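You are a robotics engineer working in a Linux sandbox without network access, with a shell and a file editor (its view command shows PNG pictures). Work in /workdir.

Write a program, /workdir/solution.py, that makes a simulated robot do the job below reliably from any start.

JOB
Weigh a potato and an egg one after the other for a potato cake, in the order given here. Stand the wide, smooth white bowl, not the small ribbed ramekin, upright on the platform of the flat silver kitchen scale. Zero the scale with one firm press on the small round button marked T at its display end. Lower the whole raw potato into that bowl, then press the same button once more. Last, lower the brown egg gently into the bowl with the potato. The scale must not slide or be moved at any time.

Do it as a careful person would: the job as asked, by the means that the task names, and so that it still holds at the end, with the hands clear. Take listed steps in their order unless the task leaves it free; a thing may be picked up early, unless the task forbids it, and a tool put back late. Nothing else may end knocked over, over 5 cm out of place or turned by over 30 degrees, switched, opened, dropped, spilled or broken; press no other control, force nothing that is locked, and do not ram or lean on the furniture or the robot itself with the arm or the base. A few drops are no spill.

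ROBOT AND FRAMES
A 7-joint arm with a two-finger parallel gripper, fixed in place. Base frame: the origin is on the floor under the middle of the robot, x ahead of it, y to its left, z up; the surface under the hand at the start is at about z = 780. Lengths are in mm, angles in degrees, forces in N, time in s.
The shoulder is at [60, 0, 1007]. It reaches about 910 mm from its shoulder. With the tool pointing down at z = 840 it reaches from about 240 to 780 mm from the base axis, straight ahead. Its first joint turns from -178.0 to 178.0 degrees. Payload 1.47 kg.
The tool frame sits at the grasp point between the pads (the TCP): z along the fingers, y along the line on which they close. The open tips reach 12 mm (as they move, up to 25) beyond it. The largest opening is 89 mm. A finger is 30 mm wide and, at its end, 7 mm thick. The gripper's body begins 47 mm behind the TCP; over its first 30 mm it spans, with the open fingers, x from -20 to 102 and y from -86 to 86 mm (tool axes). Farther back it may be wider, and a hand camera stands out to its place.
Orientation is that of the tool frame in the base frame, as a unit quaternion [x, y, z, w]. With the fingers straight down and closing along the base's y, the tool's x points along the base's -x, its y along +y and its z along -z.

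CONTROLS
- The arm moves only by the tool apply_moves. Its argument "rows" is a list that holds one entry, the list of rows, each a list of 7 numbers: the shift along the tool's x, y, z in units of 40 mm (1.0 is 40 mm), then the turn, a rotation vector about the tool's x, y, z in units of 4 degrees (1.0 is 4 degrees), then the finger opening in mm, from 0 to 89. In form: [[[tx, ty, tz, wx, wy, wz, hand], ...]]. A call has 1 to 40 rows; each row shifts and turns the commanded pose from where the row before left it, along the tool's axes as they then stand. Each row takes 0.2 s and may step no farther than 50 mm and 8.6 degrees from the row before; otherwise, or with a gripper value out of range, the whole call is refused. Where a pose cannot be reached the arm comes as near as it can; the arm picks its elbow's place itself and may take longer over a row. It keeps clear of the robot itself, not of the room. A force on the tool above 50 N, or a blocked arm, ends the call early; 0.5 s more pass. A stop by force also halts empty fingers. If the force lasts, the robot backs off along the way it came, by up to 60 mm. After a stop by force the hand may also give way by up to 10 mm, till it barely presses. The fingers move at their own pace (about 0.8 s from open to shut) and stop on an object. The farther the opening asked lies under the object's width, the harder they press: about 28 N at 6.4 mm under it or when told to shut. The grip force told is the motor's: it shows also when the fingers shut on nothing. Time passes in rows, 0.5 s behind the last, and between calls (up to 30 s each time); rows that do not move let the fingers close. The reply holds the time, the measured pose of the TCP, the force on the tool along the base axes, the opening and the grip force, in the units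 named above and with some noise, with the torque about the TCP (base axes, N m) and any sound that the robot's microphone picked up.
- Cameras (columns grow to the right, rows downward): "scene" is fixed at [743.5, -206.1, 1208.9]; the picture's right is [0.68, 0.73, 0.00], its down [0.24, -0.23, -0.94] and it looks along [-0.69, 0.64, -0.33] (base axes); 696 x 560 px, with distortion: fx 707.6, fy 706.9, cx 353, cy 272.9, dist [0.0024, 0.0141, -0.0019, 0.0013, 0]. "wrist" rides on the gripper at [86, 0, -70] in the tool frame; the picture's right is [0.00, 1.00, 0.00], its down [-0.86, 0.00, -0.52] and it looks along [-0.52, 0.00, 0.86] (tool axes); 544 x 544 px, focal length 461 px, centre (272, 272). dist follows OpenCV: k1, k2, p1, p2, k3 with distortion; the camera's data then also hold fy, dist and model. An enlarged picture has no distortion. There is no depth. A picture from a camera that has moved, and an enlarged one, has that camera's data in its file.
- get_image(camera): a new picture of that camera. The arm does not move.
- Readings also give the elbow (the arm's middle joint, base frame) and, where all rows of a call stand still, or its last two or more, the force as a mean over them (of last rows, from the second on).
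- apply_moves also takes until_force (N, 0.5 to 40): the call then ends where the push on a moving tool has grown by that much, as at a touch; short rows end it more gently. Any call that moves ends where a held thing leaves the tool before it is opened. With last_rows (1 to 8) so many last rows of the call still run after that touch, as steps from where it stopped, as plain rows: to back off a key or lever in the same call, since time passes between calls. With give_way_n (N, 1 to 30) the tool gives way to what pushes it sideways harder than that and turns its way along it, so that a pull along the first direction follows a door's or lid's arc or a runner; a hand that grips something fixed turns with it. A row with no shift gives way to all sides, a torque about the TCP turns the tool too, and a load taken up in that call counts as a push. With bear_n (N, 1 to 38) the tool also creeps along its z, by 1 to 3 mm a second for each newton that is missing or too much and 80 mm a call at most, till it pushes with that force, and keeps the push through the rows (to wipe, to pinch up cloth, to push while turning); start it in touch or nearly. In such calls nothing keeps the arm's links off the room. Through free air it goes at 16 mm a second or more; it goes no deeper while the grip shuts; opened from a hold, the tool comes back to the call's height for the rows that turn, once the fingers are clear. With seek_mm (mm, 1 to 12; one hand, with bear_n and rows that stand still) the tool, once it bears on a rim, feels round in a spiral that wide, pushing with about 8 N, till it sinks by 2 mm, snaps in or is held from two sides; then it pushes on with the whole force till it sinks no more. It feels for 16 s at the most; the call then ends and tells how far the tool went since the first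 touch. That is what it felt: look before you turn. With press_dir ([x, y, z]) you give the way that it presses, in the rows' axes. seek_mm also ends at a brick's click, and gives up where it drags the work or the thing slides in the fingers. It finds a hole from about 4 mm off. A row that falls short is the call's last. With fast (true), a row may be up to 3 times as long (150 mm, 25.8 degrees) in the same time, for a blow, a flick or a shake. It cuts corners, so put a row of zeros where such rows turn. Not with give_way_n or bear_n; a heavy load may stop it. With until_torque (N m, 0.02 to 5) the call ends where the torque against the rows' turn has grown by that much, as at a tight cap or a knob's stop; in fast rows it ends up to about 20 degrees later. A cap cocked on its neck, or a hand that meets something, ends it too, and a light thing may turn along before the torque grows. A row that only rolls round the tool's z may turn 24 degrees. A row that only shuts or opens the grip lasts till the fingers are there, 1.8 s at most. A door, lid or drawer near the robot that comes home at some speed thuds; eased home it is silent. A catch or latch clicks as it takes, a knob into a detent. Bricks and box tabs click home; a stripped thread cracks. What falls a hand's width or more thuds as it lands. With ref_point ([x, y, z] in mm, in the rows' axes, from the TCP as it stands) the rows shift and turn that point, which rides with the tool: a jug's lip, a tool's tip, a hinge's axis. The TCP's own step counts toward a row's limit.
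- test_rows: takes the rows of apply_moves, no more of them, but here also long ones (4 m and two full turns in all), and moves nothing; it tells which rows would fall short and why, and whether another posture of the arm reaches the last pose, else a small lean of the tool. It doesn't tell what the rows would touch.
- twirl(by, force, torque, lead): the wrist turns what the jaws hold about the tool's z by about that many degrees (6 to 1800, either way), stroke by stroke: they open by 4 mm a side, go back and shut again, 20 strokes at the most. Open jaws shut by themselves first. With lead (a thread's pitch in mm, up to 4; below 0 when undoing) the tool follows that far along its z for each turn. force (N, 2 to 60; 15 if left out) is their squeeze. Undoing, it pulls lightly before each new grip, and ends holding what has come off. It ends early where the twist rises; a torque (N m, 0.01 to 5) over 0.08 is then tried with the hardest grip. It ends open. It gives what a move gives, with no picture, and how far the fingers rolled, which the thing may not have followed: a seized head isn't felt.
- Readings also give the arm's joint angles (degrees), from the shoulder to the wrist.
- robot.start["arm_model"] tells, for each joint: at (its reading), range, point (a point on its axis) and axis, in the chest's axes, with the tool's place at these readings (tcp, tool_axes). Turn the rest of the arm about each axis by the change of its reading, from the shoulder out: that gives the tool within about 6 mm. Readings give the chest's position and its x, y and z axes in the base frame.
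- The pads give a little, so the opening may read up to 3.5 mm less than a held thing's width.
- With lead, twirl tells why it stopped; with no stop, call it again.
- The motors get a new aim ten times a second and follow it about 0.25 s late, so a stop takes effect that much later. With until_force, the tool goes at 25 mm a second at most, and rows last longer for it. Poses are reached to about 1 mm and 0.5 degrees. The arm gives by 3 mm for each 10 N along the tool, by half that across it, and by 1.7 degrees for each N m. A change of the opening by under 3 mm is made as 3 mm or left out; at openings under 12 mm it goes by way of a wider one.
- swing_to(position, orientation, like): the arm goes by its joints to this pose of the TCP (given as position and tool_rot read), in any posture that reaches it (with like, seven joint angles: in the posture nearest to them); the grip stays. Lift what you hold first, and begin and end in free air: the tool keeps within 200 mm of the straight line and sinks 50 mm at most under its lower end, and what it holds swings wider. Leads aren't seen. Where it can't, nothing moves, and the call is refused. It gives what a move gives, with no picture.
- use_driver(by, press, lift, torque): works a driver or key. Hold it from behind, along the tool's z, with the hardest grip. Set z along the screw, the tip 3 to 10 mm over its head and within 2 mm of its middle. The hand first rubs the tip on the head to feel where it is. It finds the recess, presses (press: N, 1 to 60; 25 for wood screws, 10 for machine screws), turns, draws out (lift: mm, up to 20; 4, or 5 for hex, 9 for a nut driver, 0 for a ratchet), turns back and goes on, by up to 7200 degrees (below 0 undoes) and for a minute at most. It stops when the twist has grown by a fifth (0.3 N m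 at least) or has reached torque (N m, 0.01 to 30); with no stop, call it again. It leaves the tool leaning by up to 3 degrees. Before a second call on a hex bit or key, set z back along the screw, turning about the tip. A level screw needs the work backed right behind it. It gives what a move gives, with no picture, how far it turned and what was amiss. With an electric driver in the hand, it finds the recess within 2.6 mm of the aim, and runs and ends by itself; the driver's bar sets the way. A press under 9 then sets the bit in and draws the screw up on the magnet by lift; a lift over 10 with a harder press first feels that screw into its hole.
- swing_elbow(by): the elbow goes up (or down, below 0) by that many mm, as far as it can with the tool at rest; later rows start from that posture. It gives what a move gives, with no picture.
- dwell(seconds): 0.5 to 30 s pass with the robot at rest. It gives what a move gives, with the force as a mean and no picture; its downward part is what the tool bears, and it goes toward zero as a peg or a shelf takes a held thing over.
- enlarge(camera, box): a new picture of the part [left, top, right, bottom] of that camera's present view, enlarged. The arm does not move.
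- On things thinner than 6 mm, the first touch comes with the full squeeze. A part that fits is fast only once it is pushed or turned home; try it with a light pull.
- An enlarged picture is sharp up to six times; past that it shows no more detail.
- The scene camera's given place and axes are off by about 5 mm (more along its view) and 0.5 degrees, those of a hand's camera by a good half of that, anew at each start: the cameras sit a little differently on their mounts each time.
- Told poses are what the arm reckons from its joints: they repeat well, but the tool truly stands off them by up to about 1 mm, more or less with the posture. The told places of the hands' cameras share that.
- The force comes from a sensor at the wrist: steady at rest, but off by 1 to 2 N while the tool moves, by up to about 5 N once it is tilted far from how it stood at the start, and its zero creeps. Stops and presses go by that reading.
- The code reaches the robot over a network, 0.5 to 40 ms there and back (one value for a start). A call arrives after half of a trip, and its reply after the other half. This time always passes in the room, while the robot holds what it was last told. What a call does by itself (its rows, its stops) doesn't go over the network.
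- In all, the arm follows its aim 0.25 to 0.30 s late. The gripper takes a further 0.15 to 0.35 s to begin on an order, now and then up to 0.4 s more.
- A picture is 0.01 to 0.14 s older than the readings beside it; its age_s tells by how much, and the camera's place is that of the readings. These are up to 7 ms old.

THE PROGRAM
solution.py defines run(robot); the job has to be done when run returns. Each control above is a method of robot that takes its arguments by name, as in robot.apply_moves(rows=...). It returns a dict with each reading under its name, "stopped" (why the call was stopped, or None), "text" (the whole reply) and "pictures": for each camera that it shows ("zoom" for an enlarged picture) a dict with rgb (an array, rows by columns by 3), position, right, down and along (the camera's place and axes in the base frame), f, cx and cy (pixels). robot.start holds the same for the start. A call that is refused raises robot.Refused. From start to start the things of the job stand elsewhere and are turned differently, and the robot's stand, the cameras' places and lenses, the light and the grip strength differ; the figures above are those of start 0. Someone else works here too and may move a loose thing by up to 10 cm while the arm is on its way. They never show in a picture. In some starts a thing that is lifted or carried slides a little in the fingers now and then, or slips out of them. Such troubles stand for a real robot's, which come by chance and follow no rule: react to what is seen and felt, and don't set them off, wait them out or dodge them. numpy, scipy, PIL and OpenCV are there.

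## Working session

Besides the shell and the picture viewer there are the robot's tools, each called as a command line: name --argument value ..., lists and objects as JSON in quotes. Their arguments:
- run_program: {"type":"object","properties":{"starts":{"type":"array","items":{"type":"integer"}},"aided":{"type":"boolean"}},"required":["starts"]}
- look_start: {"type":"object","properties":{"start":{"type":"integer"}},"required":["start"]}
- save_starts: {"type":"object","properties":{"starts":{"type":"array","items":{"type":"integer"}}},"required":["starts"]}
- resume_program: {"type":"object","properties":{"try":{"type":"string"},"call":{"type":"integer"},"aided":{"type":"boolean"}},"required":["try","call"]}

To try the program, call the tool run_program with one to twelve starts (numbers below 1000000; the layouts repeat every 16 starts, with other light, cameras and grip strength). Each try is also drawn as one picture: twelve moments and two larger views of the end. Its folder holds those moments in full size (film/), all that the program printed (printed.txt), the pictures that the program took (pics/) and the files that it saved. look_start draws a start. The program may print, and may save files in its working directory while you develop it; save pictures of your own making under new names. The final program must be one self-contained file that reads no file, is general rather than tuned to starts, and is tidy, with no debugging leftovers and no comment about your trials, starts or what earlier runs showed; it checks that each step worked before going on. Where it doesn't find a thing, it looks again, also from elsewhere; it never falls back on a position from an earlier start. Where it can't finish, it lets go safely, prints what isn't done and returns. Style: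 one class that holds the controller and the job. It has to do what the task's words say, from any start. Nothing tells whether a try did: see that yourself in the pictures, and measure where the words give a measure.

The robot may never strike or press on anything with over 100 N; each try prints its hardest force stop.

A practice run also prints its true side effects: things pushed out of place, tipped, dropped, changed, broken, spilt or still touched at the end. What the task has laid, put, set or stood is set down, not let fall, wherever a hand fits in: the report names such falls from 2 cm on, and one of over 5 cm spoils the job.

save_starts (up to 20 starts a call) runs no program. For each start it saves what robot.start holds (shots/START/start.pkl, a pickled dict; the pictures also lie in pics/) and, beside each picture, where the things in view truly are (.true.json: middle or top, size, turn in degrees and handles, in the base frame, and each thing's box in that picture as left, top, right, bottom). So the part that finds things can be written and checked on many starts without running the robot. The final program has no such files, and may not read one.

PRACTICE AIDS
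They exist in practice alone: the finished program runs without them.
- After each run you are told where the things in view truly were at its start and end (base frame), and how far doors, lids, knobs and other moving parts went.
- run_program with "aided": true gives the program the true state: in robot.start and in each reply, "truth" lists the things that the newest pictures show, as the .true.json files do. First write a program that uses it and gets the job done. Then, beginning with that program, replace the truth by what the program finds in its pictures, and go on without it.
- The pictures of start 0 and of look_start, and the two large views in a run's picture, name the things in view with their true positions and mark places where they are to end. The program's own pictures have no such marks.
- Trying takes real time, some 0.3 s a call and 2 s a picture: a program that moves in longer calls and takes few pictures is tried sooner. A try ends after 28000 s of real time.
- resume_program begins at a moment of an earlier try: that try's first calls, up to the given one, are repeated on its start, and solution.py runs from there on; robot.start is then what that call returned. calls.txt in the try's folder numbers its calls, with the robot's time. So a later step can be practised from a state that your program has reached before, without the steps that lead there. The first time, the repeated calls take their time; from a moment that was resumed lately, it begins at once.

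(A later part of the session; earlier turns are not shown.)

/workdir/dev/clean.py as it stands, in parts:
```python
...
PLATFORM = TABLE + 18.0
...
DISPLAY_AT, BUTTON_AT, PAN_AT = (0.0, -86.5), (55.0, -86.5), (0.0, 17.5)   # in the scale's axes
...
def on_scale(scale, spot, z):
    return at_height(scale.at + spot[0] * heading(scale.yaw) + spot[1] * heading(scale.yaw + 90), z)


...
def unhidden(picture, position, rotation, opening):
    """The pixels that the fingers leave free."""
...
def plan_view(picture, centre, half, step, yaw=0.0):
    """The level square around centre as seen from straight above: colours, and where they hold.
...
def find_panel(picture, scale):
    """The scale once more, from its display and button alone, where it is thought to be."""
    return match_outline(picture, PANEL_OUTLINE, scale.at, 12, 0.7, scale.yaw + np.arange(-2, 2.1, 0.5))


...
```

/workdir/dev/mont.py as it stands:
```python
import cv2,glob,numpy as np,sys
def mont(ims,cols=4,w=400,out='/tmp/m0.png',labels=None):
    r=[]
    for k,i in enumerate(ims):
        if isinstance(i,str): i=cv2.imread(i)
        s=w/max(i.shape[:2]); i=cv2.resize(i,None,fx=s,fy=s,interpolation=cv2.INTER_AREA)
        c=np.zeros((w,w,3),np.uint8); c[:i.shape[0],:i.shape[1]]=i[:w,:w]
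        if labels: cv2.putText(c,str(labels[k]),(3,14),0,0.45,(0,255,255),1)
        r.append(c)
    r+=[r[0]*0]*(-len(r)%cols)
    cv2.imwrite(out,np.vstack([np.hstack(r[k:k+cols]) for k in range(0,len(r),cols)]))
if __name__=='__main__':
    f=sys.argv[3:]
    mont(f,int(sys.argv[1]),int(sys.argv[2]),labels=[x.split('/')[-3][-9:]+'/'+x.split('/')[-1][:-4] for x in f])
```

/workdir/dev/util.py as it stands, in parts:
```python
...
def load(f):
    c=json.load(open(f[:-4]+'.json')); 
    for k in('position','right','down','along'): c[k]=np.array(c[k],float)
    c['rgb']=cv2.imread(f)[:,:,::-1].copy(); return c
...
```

```bash
cd /workdir; grep -v '^    #\|^    pic\|^> ' runs/006_start0/log.txt | cut -c1-170 | grep -v 'detect.*None' | head -90; echo; grep -n -A14 '> press_button' runs/006_start2/log.txt | head -16 | cut -c1-220
```

```text
      TRUE small glass bowl [770.0, 263.0, 801.0] -45.0 0
< detect bowl {at=[328.5, 224.4, 847.0] yaw=0.00 score=0.94} err [1.5, 0.4] dz 33 dyaw -73.0 cpu 0.0
< detect egg {at=[417.3, 464.7, 804.0] yaw=174.04 length=46.89 width=43.12 score=0.38} err [0.3, 1.7] dz -9 dyaw 47.0 cpu 0.5
< detect scale {at=[193.1, 473.7, 798.0] yaw=315.00 score=0.94} err [2.1, -0.3] dz 9 dyaw 0.0 cpu 0.2
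< detect potato {at=[33.4, 632.9, 806.5] yaw=-167.53 length=100.02 width=72.34 score=0.61} err [0.4, -1.1] dz 0 dyaw -9.5 cpu 0.6
< detect egg {at=[423.8, 460.8, 804.0] yaw=149.22 length=52.88 width=42.00 score=0.32} err [6.8, -2.2] dz -9 dyaw 22.2 cpu 0.4
< detect scale {at=[193.4, 473.4, 798.0] yaw=315.00 score=0.94} err [2.4, -0.6] dz 9 dyaw 0.0 cpu 0.2
< locate  ({at=[193.4, 473.4, 798.0] yaw=315.00 score=0.94}, <pic>) err [2.4, -0.6] dz 9 dyaw 0.0 cpu 0.2
< calibrate  None [-2.46  1.73  0.66  0.01 -0.   -0.  ] cpu 0.5
< detect scale {at=[190.5, 472.6, 798.0] yaw=315.00 score=0.91} err [-0.5, -1.4] dz 9 dyaw 0.0 cpu 0.2
< locate  ({at=[190.5, 472.6, 798.0] yaw=315.00 score=0.91}, <pic>) err [-0.5, -1.4] dz 9 dyaw 0.0 cpu 0.2
< detect bowl {at=[325.6, 224.6, 847.0] yaw=0.00 score=0.94} err [-1.4, 0.6] dz 33 dyaw -73.0 cpu 0.0
< locate  ({at=[325.6, 224.6, 847.0] yaw=0.00 score=0.94}, <pic>) err [-1.4, 0.6] dz 33 dyaw -73.0 cpu 0.0
< plan_bowl_grasp  ([338.4, 153.7, 845.0], R(yaw -170 z [-0.05, 0.29, -0.96]))  cpu 0.0
< still_there  True  cpu 0.0
      TRUE serving dish [371.0, 177.0, 814.0] -107.0 0
< take  None  cpu 0.0
< move_bowl  None  cpu 0.1
< detect scale {at=[190.5, 472.8, 798.0] yaw=315.00 score=0.92} err [-0.5, -1.2] dz 9 dyaw 0.0 cpu 0.2
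< locate  ({at=[190.5, 472.8, 798.0] yaw=315.00 score=0.92}, <pic>) err [-0.5, -1.2] dz 9 dyaw 0.0 cpu 0.2
< detect bowl {at=[370.1, 176.5, 847.0] yaw=0.00 score=0.88} err [-0.9, -0.5] dz 33 dyaw -72.0 cpu 0.0
< detect bowl {at=[370.2, 176.5, 847.0] yaw=0.00 score=0.92} err [-0.8, -0.5] dz 33 dyaw -72.0 cpu 0.0
< locate  ({at=[370.2, 176.5, 847.0] yaw=0.00 score=0.92}, <pic>) err [-0.8, -0.5] dz 33 dyaw -72.0 cpu 0.1
< plan_bowl_grasp  ([364.8, 104.7, 845.0], R(yaw -184 z [0.02, 0.29, -0.96]))  cpu 0.0
< still_there  True  cpu 0.0
      TRUE serving dish [371.0, 178.0, 814.0] -108.0 0
      TRUE serving dish [372.0, 177.0, 827.0] -109.0 2
< take  3.50  cpu 0.1
      TRUE serving dish [371.0, 178.0, 859.0] -109.0 2
      TRUE serving dish [209.0, 494.0, 859.0] -109.0 1
      TRUE serving dish [205.0, 492.0, 858.0] -109.0 2
      TRUE serving dish [206.0, 492.0, 858.0] -109.0 2
      TRUE serving dish [206.0, 491.0, 833.0] -109.0 2
      TRUE serving dish [206.0, 491.0, 833.0] -109.0 1
< set_down  True  cpu 0.0
      TRUE serving dish [206.0, 490.0, 832.0] -109.0 0
< let_go  None  cpu 0.0
< move_bowl  None  cpu 0.2
< detect scale {at=[190.3, 472.7, 798.0] yaw=315.00 score=0.80} err [-0.7, -1.3] dz 9 dyaw 0.0 cpu 0.2
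< locate  ({at=[190.3, 472.7, 798.0] yaw=315.00 score=0.80}, <pic>) err [-0.7, -1.3] dz 9 dyaw 0.0 cpu 0.2
< detect bowl {at=[205.7, 489.4, 865.0] yaw=0.00 score=0.94} err [-0.3, -0.6] dz 33 dyaw -71.0 cpu 0.0
< locate  ({at=[205.7, 489.4, 865.0] yaw=0.00 score=0.94}, <pic>) err [-0.3, -0.6] dz 33 dyaw -71.0 cpu 0.1
< read_display  2  cpu 0.1
< press_button  None  cpu 0.1
< read_display  1  cpu 0.1
< detect potato {at=[30.8, 632.2, 806.5] yaw=-164.60 length=96.89 width=70.53 score=0.68} err [-2.2, -1.8] dz 0 dyaw -6.6 cpu 0.8
< locate  ({at=[30.8, 632.2, 806.5] yaw=-164.60 length=96.89 width=70.53 score=0.68}, <pic>) err [-2.2, -1.8] dz 0 dyaw -6.6 cpu 0.9
< plan_food_grasp  ([30.8, 632.2, 814.1], R(yaw -165 z [0.0, 0.0, -1.0]), 88.53, 70.53)  cpu 0.9
< plan_potato_place  ([197.4, 491.8, 840.0], R(yaw 253 z [-0.17, 0.05, -0.98]))  cpu 0.1
< still_there  True  cpu 0.7
      TRUE potato [33.0, 634.0, 821.0] -158.0 0
< take  1.84  cpu 0.7
      TRUE potato [33.0, 635.0, 914.0] -158.0 0
      TRUE potato [195.0, 495.0, 913.0] -100.0 10
      TRUE potato [196.0, 494.0, 914.0] -100.0 10
      TRUE potato [196.0, 496.0, 915.0] -100.0 10
      TRUE potato [196.0, 496.0, 914.0] -100.0 10
      TRUE potato [196.0, 494.0, 915.0] -100.0 10
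      TRUE potato [195.0, 496.0, 859.0] -100.0 10
      TRUE potato [196.0, 496.0, 837.0] -100.0 10
      TRUE potato [195.0, 495.0, 836.0] -100.0 10
      TRUE potato [196.0, 494.0, 836.0] -100.0 10
      TRUE potato [196.0, 494.0, 835.0] -100.0 10
< set_down  True  cpu 0.1
      TRUE serving dish [206.0, 491.0, 832.0] -109.0 0
      TRUE potato [198.0, 493.0, 834.0] -100.0 15
< let_go  None  cpu 0.0
< move_food  True  cpu 1.9
< detect potato {at=[195.7, 490.5, 832.5] yaw=74.32 length=96.73 width=67.98 score=0.64} err [-2.3, -2.5] dz -2 dyaw -5.7 cpu 0.8
< locate  ({at=[195.7, 490.5, 832.5] yaw=74.32 length=96.73 width=67.98 score=0.64}, <pic>) err [-2.3, -2.5] dz -2 dyaw -5.7 cpu 0.8
< detect bowl {at=[206.2, 489.8, 865.0] yaw=0.00 score=0.92} err [0.2, -1.2] dz 33 dyaw -71.0 cpu 0.0
< locate  ({at=[206.2, 489.8, 865.0] yaw=0.00 score=0.92}, <pic>) err [0.2, -1.2] dz 33 dyaw -71.0 cpu 0.0
< read_display  2  cpu 0.1
< press_button  None  cpu 0.1
< read_display  1  cpu 0.1
< detect egg {at=[415.2, 461.9, 804.0] yaw=139.24 length=50.26 width=43.21 score=0.45} err [-1.8, -1.1] dz -9 dyaw 12.2 cpu 0.5
< locate  ({at=[415.2, 461.9, 804.0] yaw=139.24 length=50.26 width=43.21 score=0.45}, <pic>) err [-1.8, -1.1] dz -9 dyaw 12.2 cpu 0.5
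< plan_food_grasp  ([415.2, 461.9, 817.6], R(yaw 319 z [0.0, 0.0, -1.0]), 48.71, 43.21)  cpu 1.0
< plan_egg_place  ([248.2, 489.8, 866.6], R(yaw 0 z [0.0, 0.0, -1.0]))  cpu 1.4
< still_there  False  cpu 0.3
< take  None  cpu 0.3
< move_food  False  cpu 2.7
< detect egg {at=[415.1, 462.1, 812.0] yaw=140.64 length=48.34 width=41.41 score=0.45} err [-1.9, -0.9] dz -1 dyaw 13.6 cpu 0.5
< locate  ({at=[415.1, 462.1, 812.0] yaw=140.64 length=48.34 width=41.41 score=0.45}, <pic>) err [-1.9, -0.9] dz -1 dyaw 13.6 cpu 0.6
< plan_food_grasp  ([415.9, 461.5, 825.8], R(yaw 321 z [0.0, 0.0, -1.0]), 46.91, 41.41)  cpu 1.1
< plan_egg_place  ([244.7, 475.8, 863.8], R(yaw -200 z [0.0, 0.0, -1.0]))  cpu 1.5
< still_there  True  cpu 0.3
      TRUE egg [417.0, 463.0, 813.0] -55.0 39
< take  None  cpu 0.3
< move_food  False  cpu 2.9

136:> press_button (6)
137-    #82 120s apply 6 [273.9, 409.1, 935.1] F [-0.3, 0.0, 0.2] T [0.0, -0.05, 0.01] o 0.0 22.5 j [66, 0, -4, 122, 0, 57, 8] 
138-    #83 122s apply 4 [275.3, 409.7, 874.4] F [0.1, 0.0, 0.1] T [0.0, 0.01, 0.0] o 0.0 22.2 j [65, 6, -3, 126, 1, 48, 7] 
139-    #84 124s apply 9 [273.7, 408.4, 830.9] F [0.0, -0.2, 0.2] T [0.02, -0.01, 0.0] o 0.0 22.9 j [65, 10, -3, 129, 1, 41, 7] 
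140-    #85 125s dwell  [273.8, 408.4, 831.1] F [0.1, -0.07, 0.11] T [0.01, 0.0, 0.0] o 0.0 22.7 j  
141-    #86 126s apply 1 [274.7, 409.6, 829.8] F [0.2, 0.0, 0.1] T [0.01, 0.02, 0.01] o 0.0 21.7 j [65, 10, -3, 129, 1, 40, 7] 
142-    #87 127s dwell  [274.7, 409.6, 829.9] F [0.18, -0.01, 0.03] T [0.03, 0.02, 0.01] o 0.0 22.6 j  
143-    #88 133s apply 30 [274.9, 409.8, 842.5] F [0.3, -0.1, -0.2] T [0.02, 0.04, 0.0] o 0.0 23.2 j [65, 9, -2, 128, 0, 42, 7]  heard: click
144-< press_button  None  cpu 0.1
145-> read_display ()
146-    #89 135s apply 4 [275.3, 410.2, 934.5] F [0.1, 0.0, -0.1] T [-0.01, 0.02, -0.01] o 0.0 22.6 j [64, 1, -2, 121, 0, 58, 7] 
147-    #90 137s apply 6 [231.6, 403.0, 953.8] F [0.0, -0.7, -0.3] T [0.11, 0.0, 0.02] o 88.9 0.1 j [67, -22, 0, 154, 0, 17, 0] 
148-    #91 138s dwell  [231.9, 403.2, 953.9] F [0.1, -0.57, -0.26] T [0.09, 0.0, 0.02] o 88.9 0.1 j  
149-    pic 15
150-< read_display  2  cpu 0.1
151:> press_button (6)
```

```bash
cd /workdir; cat > dev/lg.py <<'E'
import sys,pickle,glob,time,json,os
exec(open('/workdir/dev/clean.py').read())
sys.path.insert(0,'/workdir/dev')
from mont import mont
def pics(run):
    P=pickle.load(open(f'/workdir/runs/{run}/pics.pkl','rb'))
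    F=sorted(glob.glob(f'/workdir/runs/{run}/pics/*_wrist.png'))[1:]
    assert len(F)==len(P),(len(F),len(P))
    for x,f in zip(P,F):
        p=x['pic']; p['rgb']=cv2.imread(f)[:,:,::-1].copy(); x['file']=f
        p['free']=unhidden(p,x['pose'][0],Rotation.from_quat(x['pose'][1]),x['pose'][2])
    return P
def tagged(run,tag):
    """indices (0-based) of pictures taken inside a call of tag"""
    out=[];d=0
    for l in open(f'/workdir/runs/{run}/log.txt'):
        if l.startswith('> '+tag): d=1
        elif l.startswith('< '+tag.split()[0]): d=0
        elif d and l.startswith('    pic'): out.append(int(l.split()[1])-1)
    return out
def bgr(c): return np.clip(c[:,:,::-1],0,255).astype(np.uint8).copy()
E
grep -B12 -A6 -m1 'TRUE serving dish' runs/006_start0/log.txt | cut -c1-250; grep -A22 '> take (egg' runs/006_start0/log.txt | sed -n 24,46p | cut -c1-200
python3 - <<'E'
exec(open('/workdir/dev/lg.py').read())
ims=[]
for r in('006_start0','006_start2'):
    P=pics(r)
    for i in tagged(r,'read_display')[:4]:
        p=P[i]['pic']; sc=find_panel(p,P[i]['things']['scale'])
        c,v=plan_view(p,on_scale(sc,DISPLAY_AT,PLATFORM),40,0.4,sc.yaw); ims.append(bgr(c)[::-1])
mont(ims,8,200)
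E
```

```text
> take (bowl, [338.4, 153.7, 845.0], R(yaw -170 z [-0.05, 0.29, -0.96]), 40, 0)
    #34 50s apply 8 [341.6, 133.1, 934.4] F [0.0, -0.3, -0.5] T [0.06, 0.0, 0.0] o 39.6 0.0 j [32, -33, -17, 153, 10, 56, 3] 
    #35 51s apply 2 [341.5, 134.3, 912.1] F [0.2, -0.3, -0.4] T [0.06, 0.03, 0.01] o 39.6 0.1 j [33, -30, -18, 155, 10, 52, 1] 
    #36 52s dwell  [341.4, 134.4, 912.3] F [0.13, -0.04, -0.36] T [0.05, 0.04, 0.01] o 39.6 0.0 j  
    #37 53s apply 1 [342.3, 133.8, 912.3] F [0.1, 0.3, -0.2] T [-0.03, 0.0, 0.01] o 39.6 0.1 j [33, -30, -17, 155, 10, 52, 1] 
    #38 54s dwell  [342.2, 133.8, 912.3] F [0.1, 0.12, -0.22] T [0.01, 0.01, 0.01] o 39.6 0.0 j  
> still_there (bowl, {at=[325.6, 224.6, 847.0] yaw=0.00 score=0.94})
    #39 55s dwell  [342.2, 133.8, 912.3] F [0.1, 0.12, -0.25] T [0.03, 0.03, 0.01] o 39.6 0.1 j  
    pic 11
< still_there  True  cpu 0.0
    #41 56s dwell  [342.2, 133.8, 912.3] F [0.13, 0.11, -0.19] T [0.0, 0.02, 0.01] o 39.6 0.1 j  
    #42 58s apply 8 [340.1, 143.7, 874.6] F [0.2, -0.1, -0.3] T [0.03, 0.03, 0.01] o 39.6 0.2 j [35, -26, -17, 159, 13, 44, -1] 
      TRUE serving dish [371.0, 177.0, 814.0] -107.0 0
    #43 59s dwell  [340.3, 143.7, 874.9] F [0.15, -0.2, -0.33] T [0.06, -0.01, -0.01] o 39.6 0.1 j  
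    #44 60s apply 1 [340.3, 145.0, 876.1] F [0.1, 0.0, -0.4] T [0.03, 0.01, 0.0] o 39.6 0.1 j [35, -26, -18, 158, 14, 44, -1] 
    #45 61s dwell  [340.3, 144.9, 876.1] F [0.09, -0.3, -0.48] T [0.1, -0.01, -0.01] o 39.6 0.0 j  
    #46 65s apply 22 [338.7, 152.5, 852.7] F [0.2, 0.0, -0.3] T [0.04, 0.03, 0.01] o 39.6 0.1 j [37, -22, -18, 160, 17, 39, -2] STOP stopped in row 18: the force on the tool changed by as much as was asked; the commanded pose now lies on the row's li
    #47 67s apply 8 [342.2, 133.1, 912.1] F [-0.1, -0.2, -0.3] T [0.05, -0.02, -0.01] o 39.6 0.2 j [32, -31, -17, 156, 11, 52, 1] 
< take  None  cpu 0.0
--
> take (egg, [415.9, 461.5, 825.8], R(yaw 321 z [0.0, 0.0, -1.0]), 46.91, 36.41)
    #196 301s apply 15 [416.6, 461.0, 934.9] F [0.4, -0.8, -0.5] T [0.13, 0.05, -0.01] o 46.4 0.1 j [76, 26, -29, 91, 14, 66, -97] 
    #197 302s apply 3 [414.9, 461.9, 886.2] F [0.4, -0.6, -0.3] T [0.11, 0.04, 0.0] o 46.4 0.1 j [75, 28, -27, 96, 15, 60, -98] 
    #198 303s dwell  [415.0, 461.4, 885.7] F [0.37, -0.25, -0.37] T [0.06, 0.04, 0.0] o 46.4 0.1 j  
    #199 304s apply 1 [416.4, 461.5, 885.6] F [0.3, -0.4, -0.4] T [0.07, 0.03, 0.0] o 46.4 0.1 j [75, 29, -27, 96, 14, 60, -98] 
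    #200 305s dwell  [416.0, 461.8, 885.7] F [0.01, -0.49, -0.5] T [0.08, -0.03, 0.0] o 46.4 0.1 j  
> still_there (egg, {at=[415.1, 462.1, 812.0] yaw=140.64 length=48.34 width=41.41 score=0.45})
    #201 306s dwell  [416.0, 461.8, 885.7] F [0.04, -0.46, -0.5] T [0.08, -0.01, 0.0] o 46.4 0.1 j  
    pic 29
< still_there  True  cpu 0.3
    #203 307s dwell  [416.0, 461.7, 885.7] F [0.04, -0.45, -0.48] T [0.07, -0.01, 0.0] o 46.4 0.1 j  
    #204 309s apply 6 [416.0, 461.1, 857.5] F [0.5, -0.1, 0.0] T [0.03, 0.07, 0.0] o 46.4 0.0 j [74, 30, -26, 97, 15, 56, -98] 
    #205 310s dwell  [415.9, 461.1, 857.9] F [0.4, -0.05, -0.21] T [0.02, 0.05, 0.0] o 46.4 0.0 j  
    #206 312s apply 22 [416.1, 461.7, 849.3] F [0.7, -0.2, 0.1] T [0.05, 0.09, 0.0] o 46.4 0.0 j [74, 31, -26, 98, 16, 55, -98] STOP stopped in row 9: the force on the tool changed by as much as was a
      TRUE egg [417.0, 463.0, 813.0] -55.0 39
    #207 314s apply 5 [415.3, 461.3, 885.7] F [-0.2, -0.4, -0.6] T [0.08, -0.04, 0.0] o 46.4 0.1 j [74, 28, -26, 96, 14, 59, -97] 
< take  None  cpu 0.3
< move_food  False  cpu 2.9
> locate (egg)
    #208 315s apply 2 [415.5, 460.9, 935.0] F [0.5, -0.3, -0.3] T [0.07, 0.06, -0.01] o 46.4 0.1 j [74, 25, -26, 92, 12, 66, -96] 
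    #209 318s apply 15 [392.6, 432.3, 942.0] F [0.4, -0.1, -0.4] T [0.08, 0.0, 0.02] o 88.4 0.0 j [86, 0, -34, 134, 1, 15, -1] 
    #210 320s dwell  [392.7, 432.3, 942.1] F [0.01, -0.17, -0.48] T [0.09, -0.03, 0.01] o 88.4 0.0 j  
```

View /tmp/m0.png

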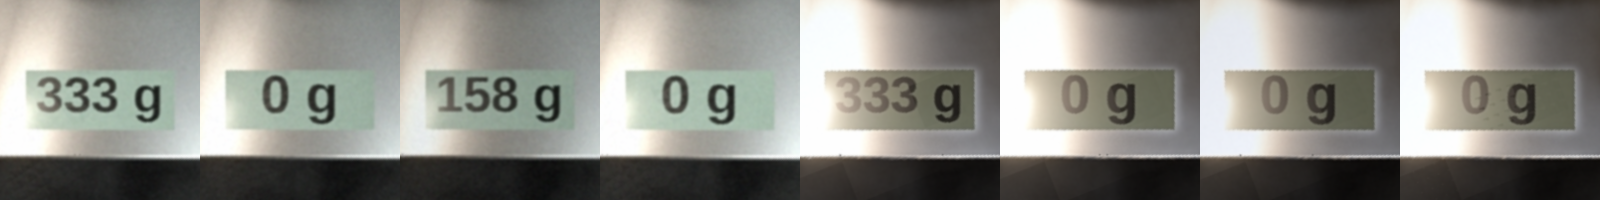

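```bash
cd /workdir; wc -l dev/*.py; cat dev/head.py; cat dev/build.sh; cat dev/debug.py
```

```text
   52 dev/aided.py
  840 dev/clean.py
   19 dev/collect.py
   50 dev/ctl.py
   57 dev/debug.py
   34 dev/ev.py
   51 dev/head.py
  484 dev/job.py
   21 dev/lg.py
   14 dev/mont.py
   12 dev/util.py
  305 dev/vision.py
 1939 total
"""Weigh a potato and an egg, one after the other, in a bowl on a kitchen scale.

Lengths are in mm, angles in degrees and forces in N, all in the base frame.
"""
from itertools import chain, islice, product
from types import SimpleNamespace

import cv2
import numpy as np
from scipy import fft, ndimage, optimize
from scipy.spatial.transform import Rotation

# The room and the things.
TABLE = 780.0
PLATFORM = TABLE + 18.0
BUTTON_TOP = PLATFORM + 3.0
SCALE_SIZE, SCALE_CORNER = (168.0, 218.0), 18.0
DISPLAY_SIZE = (60.0, 24.0)
DISPLAY_AT, BUTTON_AT, PAN_AT = (0.0, -86.5), (55.0, -86.5), (0.0, 17.5)   # in the scale's axes
BUTTON_RADIUS = 9.0
BOWL_RADIUS, BOWL_HEIGHT, BOWL_FLOOR = 74.5, 67.0, 8.0
RAMEKIN_RADIUS, RAMEKIN_INSIDE, RAMEKIN_HEIGHT, RAMEKIN_FLOOR = 44.5, 39.5, 45.0, 8.0

# Bounds of each food's outline from above and half its height at rest. Then for its grasp: how much
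# wider the fingers open, the room they like beside them, how far under its middle their tips go,
# and how far under its width they are told to close.
FOOD = {
    "potato": SimpleNamespace(length=(72, 108), width=(48, 80), half_height=26.5,
                              slack=18.0, margin=6.0, depth=10.0, squeeze=9.0),
    "egg": SimpleNamespace(length=(39, 66), width=(35, 50), half_height=24.0,
                           slack=5.5, margin=1.5, depth=9.0, squeeze=5.0),
}

# The robot.
SHOULDER = np.array([60.0, 0.0, 1007.0])
WRIST_BEHIND, WRIST_ASIDE = 247.0, 76.0   # from the TCP to the wrist's middle
ARM_SPAN = (220.0, 630.0)                 # from the shoulder to the wrist's middle
CAMERA_AT = np.array([86.0, 0.0, -70.0])
CAMERA_SLANT = 31.1
WIDE_OPEN = 89.0
UP = np.array([0.0, 0.0, 1.0])
TOOL_DOWN = Rotation.from_quat([0, 1, 0, 0])

# The job.
BOWL_SPOT = (PAN_AT[0] - 3.0, PAN_AT[1] + 5.0)   # leaves the hand room at the button
TRAVEL_HEIGHT = TABLE + 155.0
VIEW_DISTANCE = {"scale": 380.0, "bowl": 330.0, "potato": 270.0, "egg": 235.0}
LEAST_SCORE = {"scale": 0.48, "bowl": 0.55, "potato": 0.3, "egg": 0.3}
ATTEMPTS = 7


cd /workdir
cat dev/head.py dev/vision.py dev/job.py > dev/clean.py
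if [ "$1" = final ]; then cp dev/clean.py solution.py; else cat dev/clean.py dev/debug.py > solution.py; fi
python3 -c "import ast;ast.parse(open('solution.py').read())"


# ======== practice-only logging
import pickle as _pk, time as _time, io as _io, traceback as _tb
_LOG=open('log.txt','w'); _T={}; _PICS=[]
def _p(*a): print(*a,file=_LOG,flush=True)
def _fmt(v):
    if isinstance(v,np.ndarray): return str(np.round(v,1).tolist())
    if isinstance(v,Rotation): return f'R(yaw {yaw_of(v):.0f} z {np.round(v.apply(UP),2).tolist()})'
    if isinstance(v,SimpleNamespace): return '{'+' '.join(f'{k}={_fmt(x)}' for k,x in vars(v).items())+'}'
    if isinstance(v,dict): return '<pic>'
    if isinstance(v,(tuple,list)): return '('+', '.join(map(_fmt,v))+')'
    if isinstance(v,(float,np.floating)): return f'{v:.2f}'
    return str(v)
_N={'bowl':'serving dish','scale':'kitchen scale'}
class _Robot:
    def __init__(s,r): s.r=r; s.start=r.start; s.Refused=r.Refused; s.n=0; s.note(r.start)
    def note(s,rep):
        t=rep.get('truth') or []
        if isinstance(t,dict): t=t['things']
        for x in t:
            o=_T.get(x['name'])
            if o and 'centre' in x and (np.abs(np.subtract(o['centre'],x['centre'])).max()>0.5 or o.get('tilt')!=x.get('tilt')):
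                _p('      TRUE',x['name'],x['centre'],x.get('yaw'),x.get('tilt'))
            _T[x['name']]=x
    def __getattr__(s,k):
        def f(**a):
            L=getattr(s.r,k)(**a); s.n+=1
            if k in('apply_moves','dwell','swing_to'):
                h=[l for l in L['text'].split('\n') if l.startswith('heard')]
                _p(f"    #{s.n} {L['time_s']:.0f}s {k[:5]} {len(a['rows'][0]) if 'rows' in a else ''}",L['position'],'F',L.get('mean force',L['contact_force']),'T',L['ft_torque'],'o',L['opening'],L['finger_force'],'j',np.round(L['joint angles']).astype(int).tolist() if k!='dwell' else '',('STOP '+L['stopped'][:150]) if L['stopped'] else '',*h)
            s.note(L); return L
        return f
def _wrap(name):
    g=getattr(Weighing,name)
    def f(s,*a,**k):
        t=_time.process_time()
        if name not in('detect','picture'): _p('>',name,_fmt(a))
        r=g(s,*a,**k)
        if name=='picture':
            _PICS.append(dict(n=s.robot.n,pic={k:v for k,v in r.items() if k not in('rgb','free')},pose=(s.position,s.rotation.as_quat(),s.now['opening']),truth=dict(_T),things=_pk.loads(_pk.dumps(s.things)))); _p('    pic',len(_PICS)); return r
        extra=''
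        if name in('detect','locate'):
            x=r[0] if name=='locate' else r; tr=_T.get(_N.get(a[0],a[0]))
            if x and tr: extra=f"err {np.round(x.at[:2]-tr['centre'][:2],1).tolist()} dz {x.at[2]-tr['centre'][2]:.0f} dyaw {(x.yaw-tr['yaw']+90)%180-90:.1f}"
        if name=='calibrate': extra=str(np.round(s.mount,2))
        _p('<',name,a[0] if name=='detect' else '',_fmt(r),extra,f'cpu {_time.process_time()-t:.1f}')
        return r
    setattr(Weighing,name,f)
for _n in ('picture','detect','locate','calibrate','read_display','plan_bowl_grasp','plan_food_grasp','plan_potato_place','plan_egg_place','take','still_there','set_down','press_button','let_go','give_up','move_food','move_bowl'):
    if hasattr(Weighing,_n): _wrap(_n)
def run(robot):
    w=Weighing(_Robot(robot))
    try: w.run()
    except Exception: _p(_tb.format_exc()); print('CRASH',_tb.format_exc()[-600:])
    _p('END',_fmt(tuple(w.things.items())))
    _pk.dump(_PICS,open('pics.pkl','wb'))
```

```bash
cd /workdir; cat dev/vision.py
```

```text
# ---------------------------------------------------------------- geometry

def heading(angle):
    return np.array([np.cos(np.radians(angle)), np.sin(np.radians(angle)), 0.0])


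def angle_of(vector):
    return np.degrees(np.arctan2(vector[1], vector[0]))


def bearing(point):
    return angle_of(np.asarray(point)[:2] - SHOULDER[:2])


def apart(a, b):
    """Distance of two points, seen from above."""
    return float(np.hypot(a[0] - b[0], a[1] - b[1]))


def at_height(point, z):
    return np.array([point[0], point[1], z], float)


def turn(axis, angle):
    return Rotation.from_rotvec(np.radians(angle) * np.asarray(axis, float))


def tool(yaw, pitch=0.0):
    """Fingers down, the hand camera facing along yaw; pitch tips its gaze toward the vertical."""
    return turn(UP, yaw) * TOOL_DOWN * turn([0, 1, 0], pitch)


def yaw_of(rotation):
    quat = (rotation * TOOL_DOWN.inv()).as_quat()
    return np.degrees(2 * np.arctan2(quat[2], quat[3]))


def wrist_roll(point, yaw):
    """About what the last joint reads with the tool at this point and yaw."""
    return (bearing(point) - yaw) % 360 - 180


def reachable(position, rotation):
    """Whether the arm takes this pose with some room left in its joints."""
    along, outward = rotation.apply(UP), heading(bearing(position))
    across = outward - along * (outward @ along)
    wrist = position - WRIST_BEHIND * along - WRIST_ASIDE * across / np.linalg.norm(across)
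    return (ARM_SPAN[0] < np.linalg.norm(wrist - SHOULDER) < ARM_SPAN[1]
            and abs(wrist_roll(position, yaw_of(rotation))) < 150)


def tip_reach(opening):
    """How far the fingertips stand beyond the TCP."""
    return float(np.interp(opening, [0, 25, 45, 66, 89], [23.5, 24.0, 22.5, 19.0, 12.0]))


def on_scale(scale, spot, z):
    return at_height(scale.at + spot[0] * heading(scale.yaw) + spot[1] * heading(scale.yaw + 90), z)


# ---------------------------------------------------------------- room for the hand

def hand_points(opening):
    """Points on the fingers, their links, the gripper's body and the camera, in tool axes."""
    finger = [(x, y, back) for x in (-15, -7, 0, 7, 15) for y in (0, 7) for back in (0, 6, 12, 20, 30, 40)]
    finger += [(x, y, back) for x in (-8, 0, 8)
               for y, back in ((13, 9), (13, 16), (13, 26), (19, 43), (27, 50), (35, 57), (43, 63), (50, 70))]
    points = [(x, opening / 2 + y, tip_reach(opening) - back) for x, y, back in finger]
    points += [(x, y, -44) for x in (-24, 0, 24) for y in (0, 25, 50)]
    points += [(-55, 15, -84), (78, 15, -77), (100, 15, -64), (116, 15, -84)]
    return np.concatenate([points, np.multiply(points, [1, -1, 1])])


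def solid(core, profile):
    """All that lies under a profile of (distance from a level core rectangle, height)."""
    out, height = np.mgrid[0:160:0.5, -100:100:0.5]
    inside = height < np.interp(out, *np.transpose(profile), right=-np.inf)
    field = ndimage.distance_transform_edt(~inside) - ndimage.distance_transform_edt(inside)
    return SimpleNamespace(core=core, distance=0.5 * field)


def dome(radius, height):
    return [(radius * np.sin(a), height * np.cos(a)) for a in np.linspace(0, np.pi / 2, 20)]


SOLIDS = {
    "scale": solid(np.divide(SCALE_SIZE, 2) - SCALE_CORNER, [(0, 0), (SCALE_CORNER, 0)]),
    "bowl": solid((0, 0), [(0, -59), (34, -59), (46, -47.5), (55.5, -38), (61.5, -28), (66, -18),
                           (69, -8), (70.5, 1), (75, 1)]),
    "ramekin": solid((0, 0), [(0, -37), (36, -37), (38, -32), (38.5, -8), (39.5, 1), (45, 1)]),
    "potato": solid((14, 0), dome(33, 27)),
    "egg": solid((5, 0), dome(22, 25)),
}


def gap_to(name, thing, points):
    """How far each point keeps off that thing; below zero it is inside or under it."""
    offset = points - thing.at
    out = np.hypot(*(np.maximum(np.abs(offset @ heading(thing.yaw + 90 * axis)) - half, 0)
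                     for axis, half in enumerate(SOLIDS[name].core)))
    return ndimage.map_coordinates(SOLIDS[name].distance, [2 * out, 2 * (offset[..., 2] + 100)],
                                   order=1, mode="nearest")


# ---------------------------------------------------------------- pictures

def project(picture, points):
    offset = np.asarray(points, float) - picture["position"]
    depth = np.maximum(offset @ picture["along"], 1e-3)
    return np.stack([picture["cx"] + picture["f"] * (offset @ picture["right"]) / depth,
                     picture["cy"] + picture["f"] * (offset @ picture["down"]) / depth], -1)


def sight_line(picture, pixel):
    return (picture["along"] + picture["right"] * (pixel[0] - picture["cx"]) / picture["f"]
            + picture["down"] * (pixel[1] - picture["cy"]) / picture["f"])


def on_plane(picture, pixel, z):
    line = sight_line(picture, pixel)
    return picture["position"] + line * (z - picture["position"][2]) / line[2]


def remounted(picture, mount):
    """The picture with its camera shifted (mm) and turned (degrees) by mount, in its own axes."""
    axes = np.array([picture["right"], picture["down"], picture["along"]])
    right, down, along = Rotation.from_rotvec(mount[3:] @ axes, degrees=True).apply(axes)
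    return dict(picture, position=picture["position"] + mount[:3] @ axes, right=right, down=down, along=along)


def unhidden(picture, position, rotation, opening):
    """The pixels that the fingers leave free."""
    free = np.ones(picture["rgb"].shape[:2], np.uint8)
    for side in (-1, 1):
        corners = [(x, side * (opening / 2 + y), z) for x in (-18, 18)
                   for y, z in ((-3, tip_reach(opening) + 3), (12, tip_reach(opening) + 3),
                                (-3, -35), (35, -35))]
        pixels = np.clip(project(picture, position + rotation.apply(corners)), -1e4, 1e4)
        cv2.fillConvexPoly(free, cv2.convexHull(pixels.astype(np.int32)), 0)
    return free


def plan_view(picture, centre, half, step, yaw=0.0):
    """The level square around centre as seen from straight above: colours, and where they hold.

    Columns run along yaw, rows along yaw + 90, step mm apart.
    """
    count = int(half / step)
    ticks = np.arange(-count, count + 1) * step
    points = centre + ticks[None, :, None] * heading(yaw) + ticks[:, None, None] * heading(yaw + 90)
    pixels = project(picture, points).astype(np.float32)
    shrink = step * picture["f"] / np.linalg.norm(centre - picture["position"])
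    rgb = cv2.GaussianBlur(picture["rgb"].astype(np.float32), (0, 0), max(0.6, 0.5 * shrink))
    colours = cv2.remap(rgb, pixels, None, cv2.INTER_LINEAR, borderMode=cv2.BORDER_REPLICATE)
    return colours, cv2.remap(picture["free"], pixels, None, cv2.INTER_NEAREST) > 0


# ---------------------------------------------------------------- things of a known outline

def rounded_box(size, corner, centre=(0.0, 0.0)):
    """Points around a rounded rectangle and their normals, as complex numbers."""
    normals = np.exp(1j * np.linspace(0, 2 * np.pi, 720, endpoint=False) + 1e-3j)
    path = (np.sign(normals.real) * (size[0] / 2 - corner)
            + 1j * np.sign(normals.imag) * (size[1] / 2 - corner) + corner * normals)
    path = np.append(path, path[0])
    length = np.append(0, np.cumsum(np.abs(np.diff(path))))
    points = np.interp(np.linspace(0, length[-1], 720, endpoint=False), length, path)
    tangents = np.roll(points, -1) - np.roll(points, 1)
    return points + complex(*centre), -1j * tangents / np.abs(tangents)


def ring(radius, centre=(0.0, 0.0)):
    return rounded_box((2 * radius, 2 * radius), radius, centre)


BOWL_OUTLINE = [(ring(BOWL_RADIUS - 0.5), 1.0)]
RAMEKIN_OUTLINE = [(ring(RAMEKIN_RADIUS), 0.5), (ring(RAMEKIN_INSIDE), 0.5)]
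BUTTON_OUTLINE = [(ring(BUTTON_RADIUS), 1.0)]
PANEL_OUTLINE = [(rounded_box(DISPLAY_SIZE, 0.5, DISPLAY_AT), 0.7), (ring(BUTTON_RADIUS, BUTTON_AT), 0.3)]
SCALE_OUTLINE = [(rounded_box(SCALE_SIZE, SCALE_CORNER), 0.6)] + [(p, 0.4 * w) for p, w in PANEL_OUTLINE]


def edge_field(colours, valid):
    """Edge directions as doubled angles, of length 1 for any clear edge and 0 for none."""
    tone = np.sqrt(colours + 8)
    gradient = cv2.Sobel(tone, -1, 1, 0, scale=1 / 8) + 1j * cv2.Sobel(tone, -1, 0, 1, scale=1 / 8)
    field = (gradient ** 2).mean(2) / ((np.abs(gradient) ** 2).mean(2) + 0.1 ** 2)
    return (field * ndimage.binary_erosion(valid, iterations=2)).astype(np.complex64)


def peak_shift(before, peak, after):
    return 0.5 * (before - after) / min(before - 2 * peak + after, -1e-9)


def match_outline(picture, outline, centre, within, step, yaws=(0.0,)):
    """Where near centre, and at which yaw, a level outline best follows the picture's edges."""
    extent = max(np.abs(points).max() for (points, _), _ in outline)
    field = edge_field(*plan_view(picture, centre, within + extent + 4 * step, step))
    size, middle, span = fft.next_fast_len(len(field)), len(field) // 2, int(within / step) + 1
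    spectrum = fft.fft2(field, (size, size))
    window = slice(middle - span, middle + span + 1)
    best = None
    for yaw in yaws:
        spin = np.exp(1j * np.radians(yaw))
        kernel = np.zeros((size, size), np.complex64)
        for (points, normals), weight in outline:
            cells = points * spin / step
            for dx, dy in ((0, 0), (0, 1), (1, 0), (1, 1)):
                col, row = np.floor(cells.real).astype(int) + dx, np.floor(cells.imag).astype(int) + dy
                share = (1 - np.abs(cells.real - col)) * (1 - np.abs(cells.imag - row))
                np.add.at(kernel, (row, col), share * weight * (normals * spin) ** 2 / len(points))
        scores = fft.ifft2(spectrum * np.conj(fft.fft2(kernel))).real[window, window]
        row, col = np.add(np.unravel_index(scores[1:-1, 1:-1].argmax(), (2 * span - 1,) * 2), 1)
        if best is None or scores[row, col] > best.score:
            shift = np.clip([peak_shift(*scores[row, col - 1:col + 2]),
                             peak_shift(*scores[row - 1:row + 2, col])], -1, 1)
            offset = (np.array([col, row]) - span + shift) * step
            best = SimpleNamespace(at=centre + [*offset, 0], yaw=yaw, score=float(scores[row, col]))
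    return best


def find_scale(picture, near, within):
    rough = match_outline(picture, SCALE_OUTLINE, at_height(near, PLATFORM), within, 3.5, range(0, 360, 3))
    yaws = np.add.outer([rough.yaw, rough.yaw + 180], np.arange(-3, 3.1, 0.75)).ravel()
    return match_outline(picture, SCALE_OUTLINE, rough.at, 8, 1.5, yaws)


def find_panel(picture, scale):
    """The scale once more, from its display and button alone, where it is thought to be."""
    return match_outline(picture, PANEL_OUTLINE, scale.at, 12, 0.7, scale.yaw + np.arange(-2, 2.1, 0.5))


def digits_shown(picture, scale):
    """How many digits the display shows, from the width of its centred text; None if unreadable."""
    step = 0.4
    colours, valid = plan_view(picture, on_scale(scale, DISPLAY_AT, PLATFORM), 28.5, step, scale.yaw)
    band = slice(len(valid) // 2 - int(8 / step), len(valid) // 2 + int(8 / step))
    grey = colours[band].mean(2)
    inked = np.flatnonzero((grey < 0.65 * np.percentile(grey, 80)).mean(0) > 0.15)
    if not valid[band].all() or len(inked) < 10:
        return None
    return 1 + max(0, round(((inked[-1] - inked[0]) * step - 30) / 11.5))


def find_bowl(picture, near, within):
    """The wide white bowl, by its rim at the height of near."""
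    rough = match_outline(picture, BOWL_OUTLINE, near, within, 2.5)
    bowl = match_outline(picture, BOWL_OUTLINE, rough.at, 5, 1.0)
    bowl.score = rough.score
    return bowl


# ---------------------------------------------------------------- food

def food_outlines(colours, valid, step, kind):
    """Closed patches of a warm colour and a likely size, cut out at many levels."""
    red, blue = colours[..., 0], colours[..., 2]
    warmth = (red - blue) / (red + blue + 20)
    disc = cv2.getStructuringElement(cv2.MORPH_ELLIPSE, (int(22 / step) | 1,) * 2)
    least, most = (np.pi / 4 * length * width / step ** 2 for length, width in zip(kind.length, kind.width))
    masks = [warmth > level for level in np.arange(0.04, 0.6, 0.03)]
    masks += [red - blue > level for level in 10 * 1.25 ** np.arange(12)]
    for mask in masks:
        solid = ndimage.binary_fill_holes(mask & valid).astype(np.uint8)
        solid = cv2.morphologyEx(solid, cv2.MORPH_OPEN, disc)
        for contour in cv2.findContours(solid, cv2.RETR_EXTERNAL, cv2.CHAIN_APPROX_NONE)[0]:
            if least < cv2.contourArea(contour) < 1.3 * most:
                yield contour


def find_food(picture, name, near, within):
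    """The best oval of that food's size and colour whose middle is as high as near, or None."""
    kind = FOOD[name]
    step = 2.0 if within > 150 else 1.0 if within > 40 else 0.5
    colours, valid = plan_view(picture, near, within + 0.7 * kind.length[1], step)
    red, blue = colours[..., 0], colours[..., 2]
    tint = (red - blue) / np.sqrt(red + blue + 20)
    best = None
    for contour in food_outlines(colours, valid, step, kind):
        moments = cv2.moments(contour)
        middle = np.array([moments["m10"], moments["m01"]]) / moments["m00"]
        at = near + [*((middle - len(valid) // 2) * step), 0]
        spread = np.array([[moments["mu20"], moments["mu11"]],
                           [moments["mu11"], moments["mu02"]]]) * 4 / moments["m00"]
        rim = contour[:, 0] - middle
        misfit = np.std(np.sqrt(np.einsum("ni,ij,nj->n", rim, np.linalg.inv(spread), rim)))
        slant = (at - picture["position"])[:2] / (picture["position"][2] - at[2])
        shape = spread * step ** 2 - kind.half_height ** 2 * np.outer(slant, slant)
        squares, axes = np.linalg.eigh(shape)
        width, length = 2 * np.sqrt(np.maximum(squares, 0)) + step
        if not (kind.length[0] < length < kind.length[1] and kind.width[0] < width < kind.width[1]
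                and misfit < 0.07 and apart(at, near) < within):
            continue
        outward = rim / np.linalg.norm(rim, axis=1, keepdims=True) * 2.5
        inner, outer = (ndimage.map_coordinates(tint, (middle + rim + side * outward).T[::-1],
                                                order=1, mode="nearest") for side in (-1, 1))
        seen = ndimage.map_coordinates(valid, (middle + rim + outward).T[::-1], order=0)
        contrast = np.sort((inner - outer) * seen)
        score = contrast[:len(contrast) * 2 // 3].mean() / max(np.median(inner), 3.0) * (1 - 5 * misfit)
        if best is None or score > best.score:
            best = SimpleNamespace(at=at, yaw=angle_of(axes[:, 1]), length=length, width=width,
                                   score=float(score))
    return best
```

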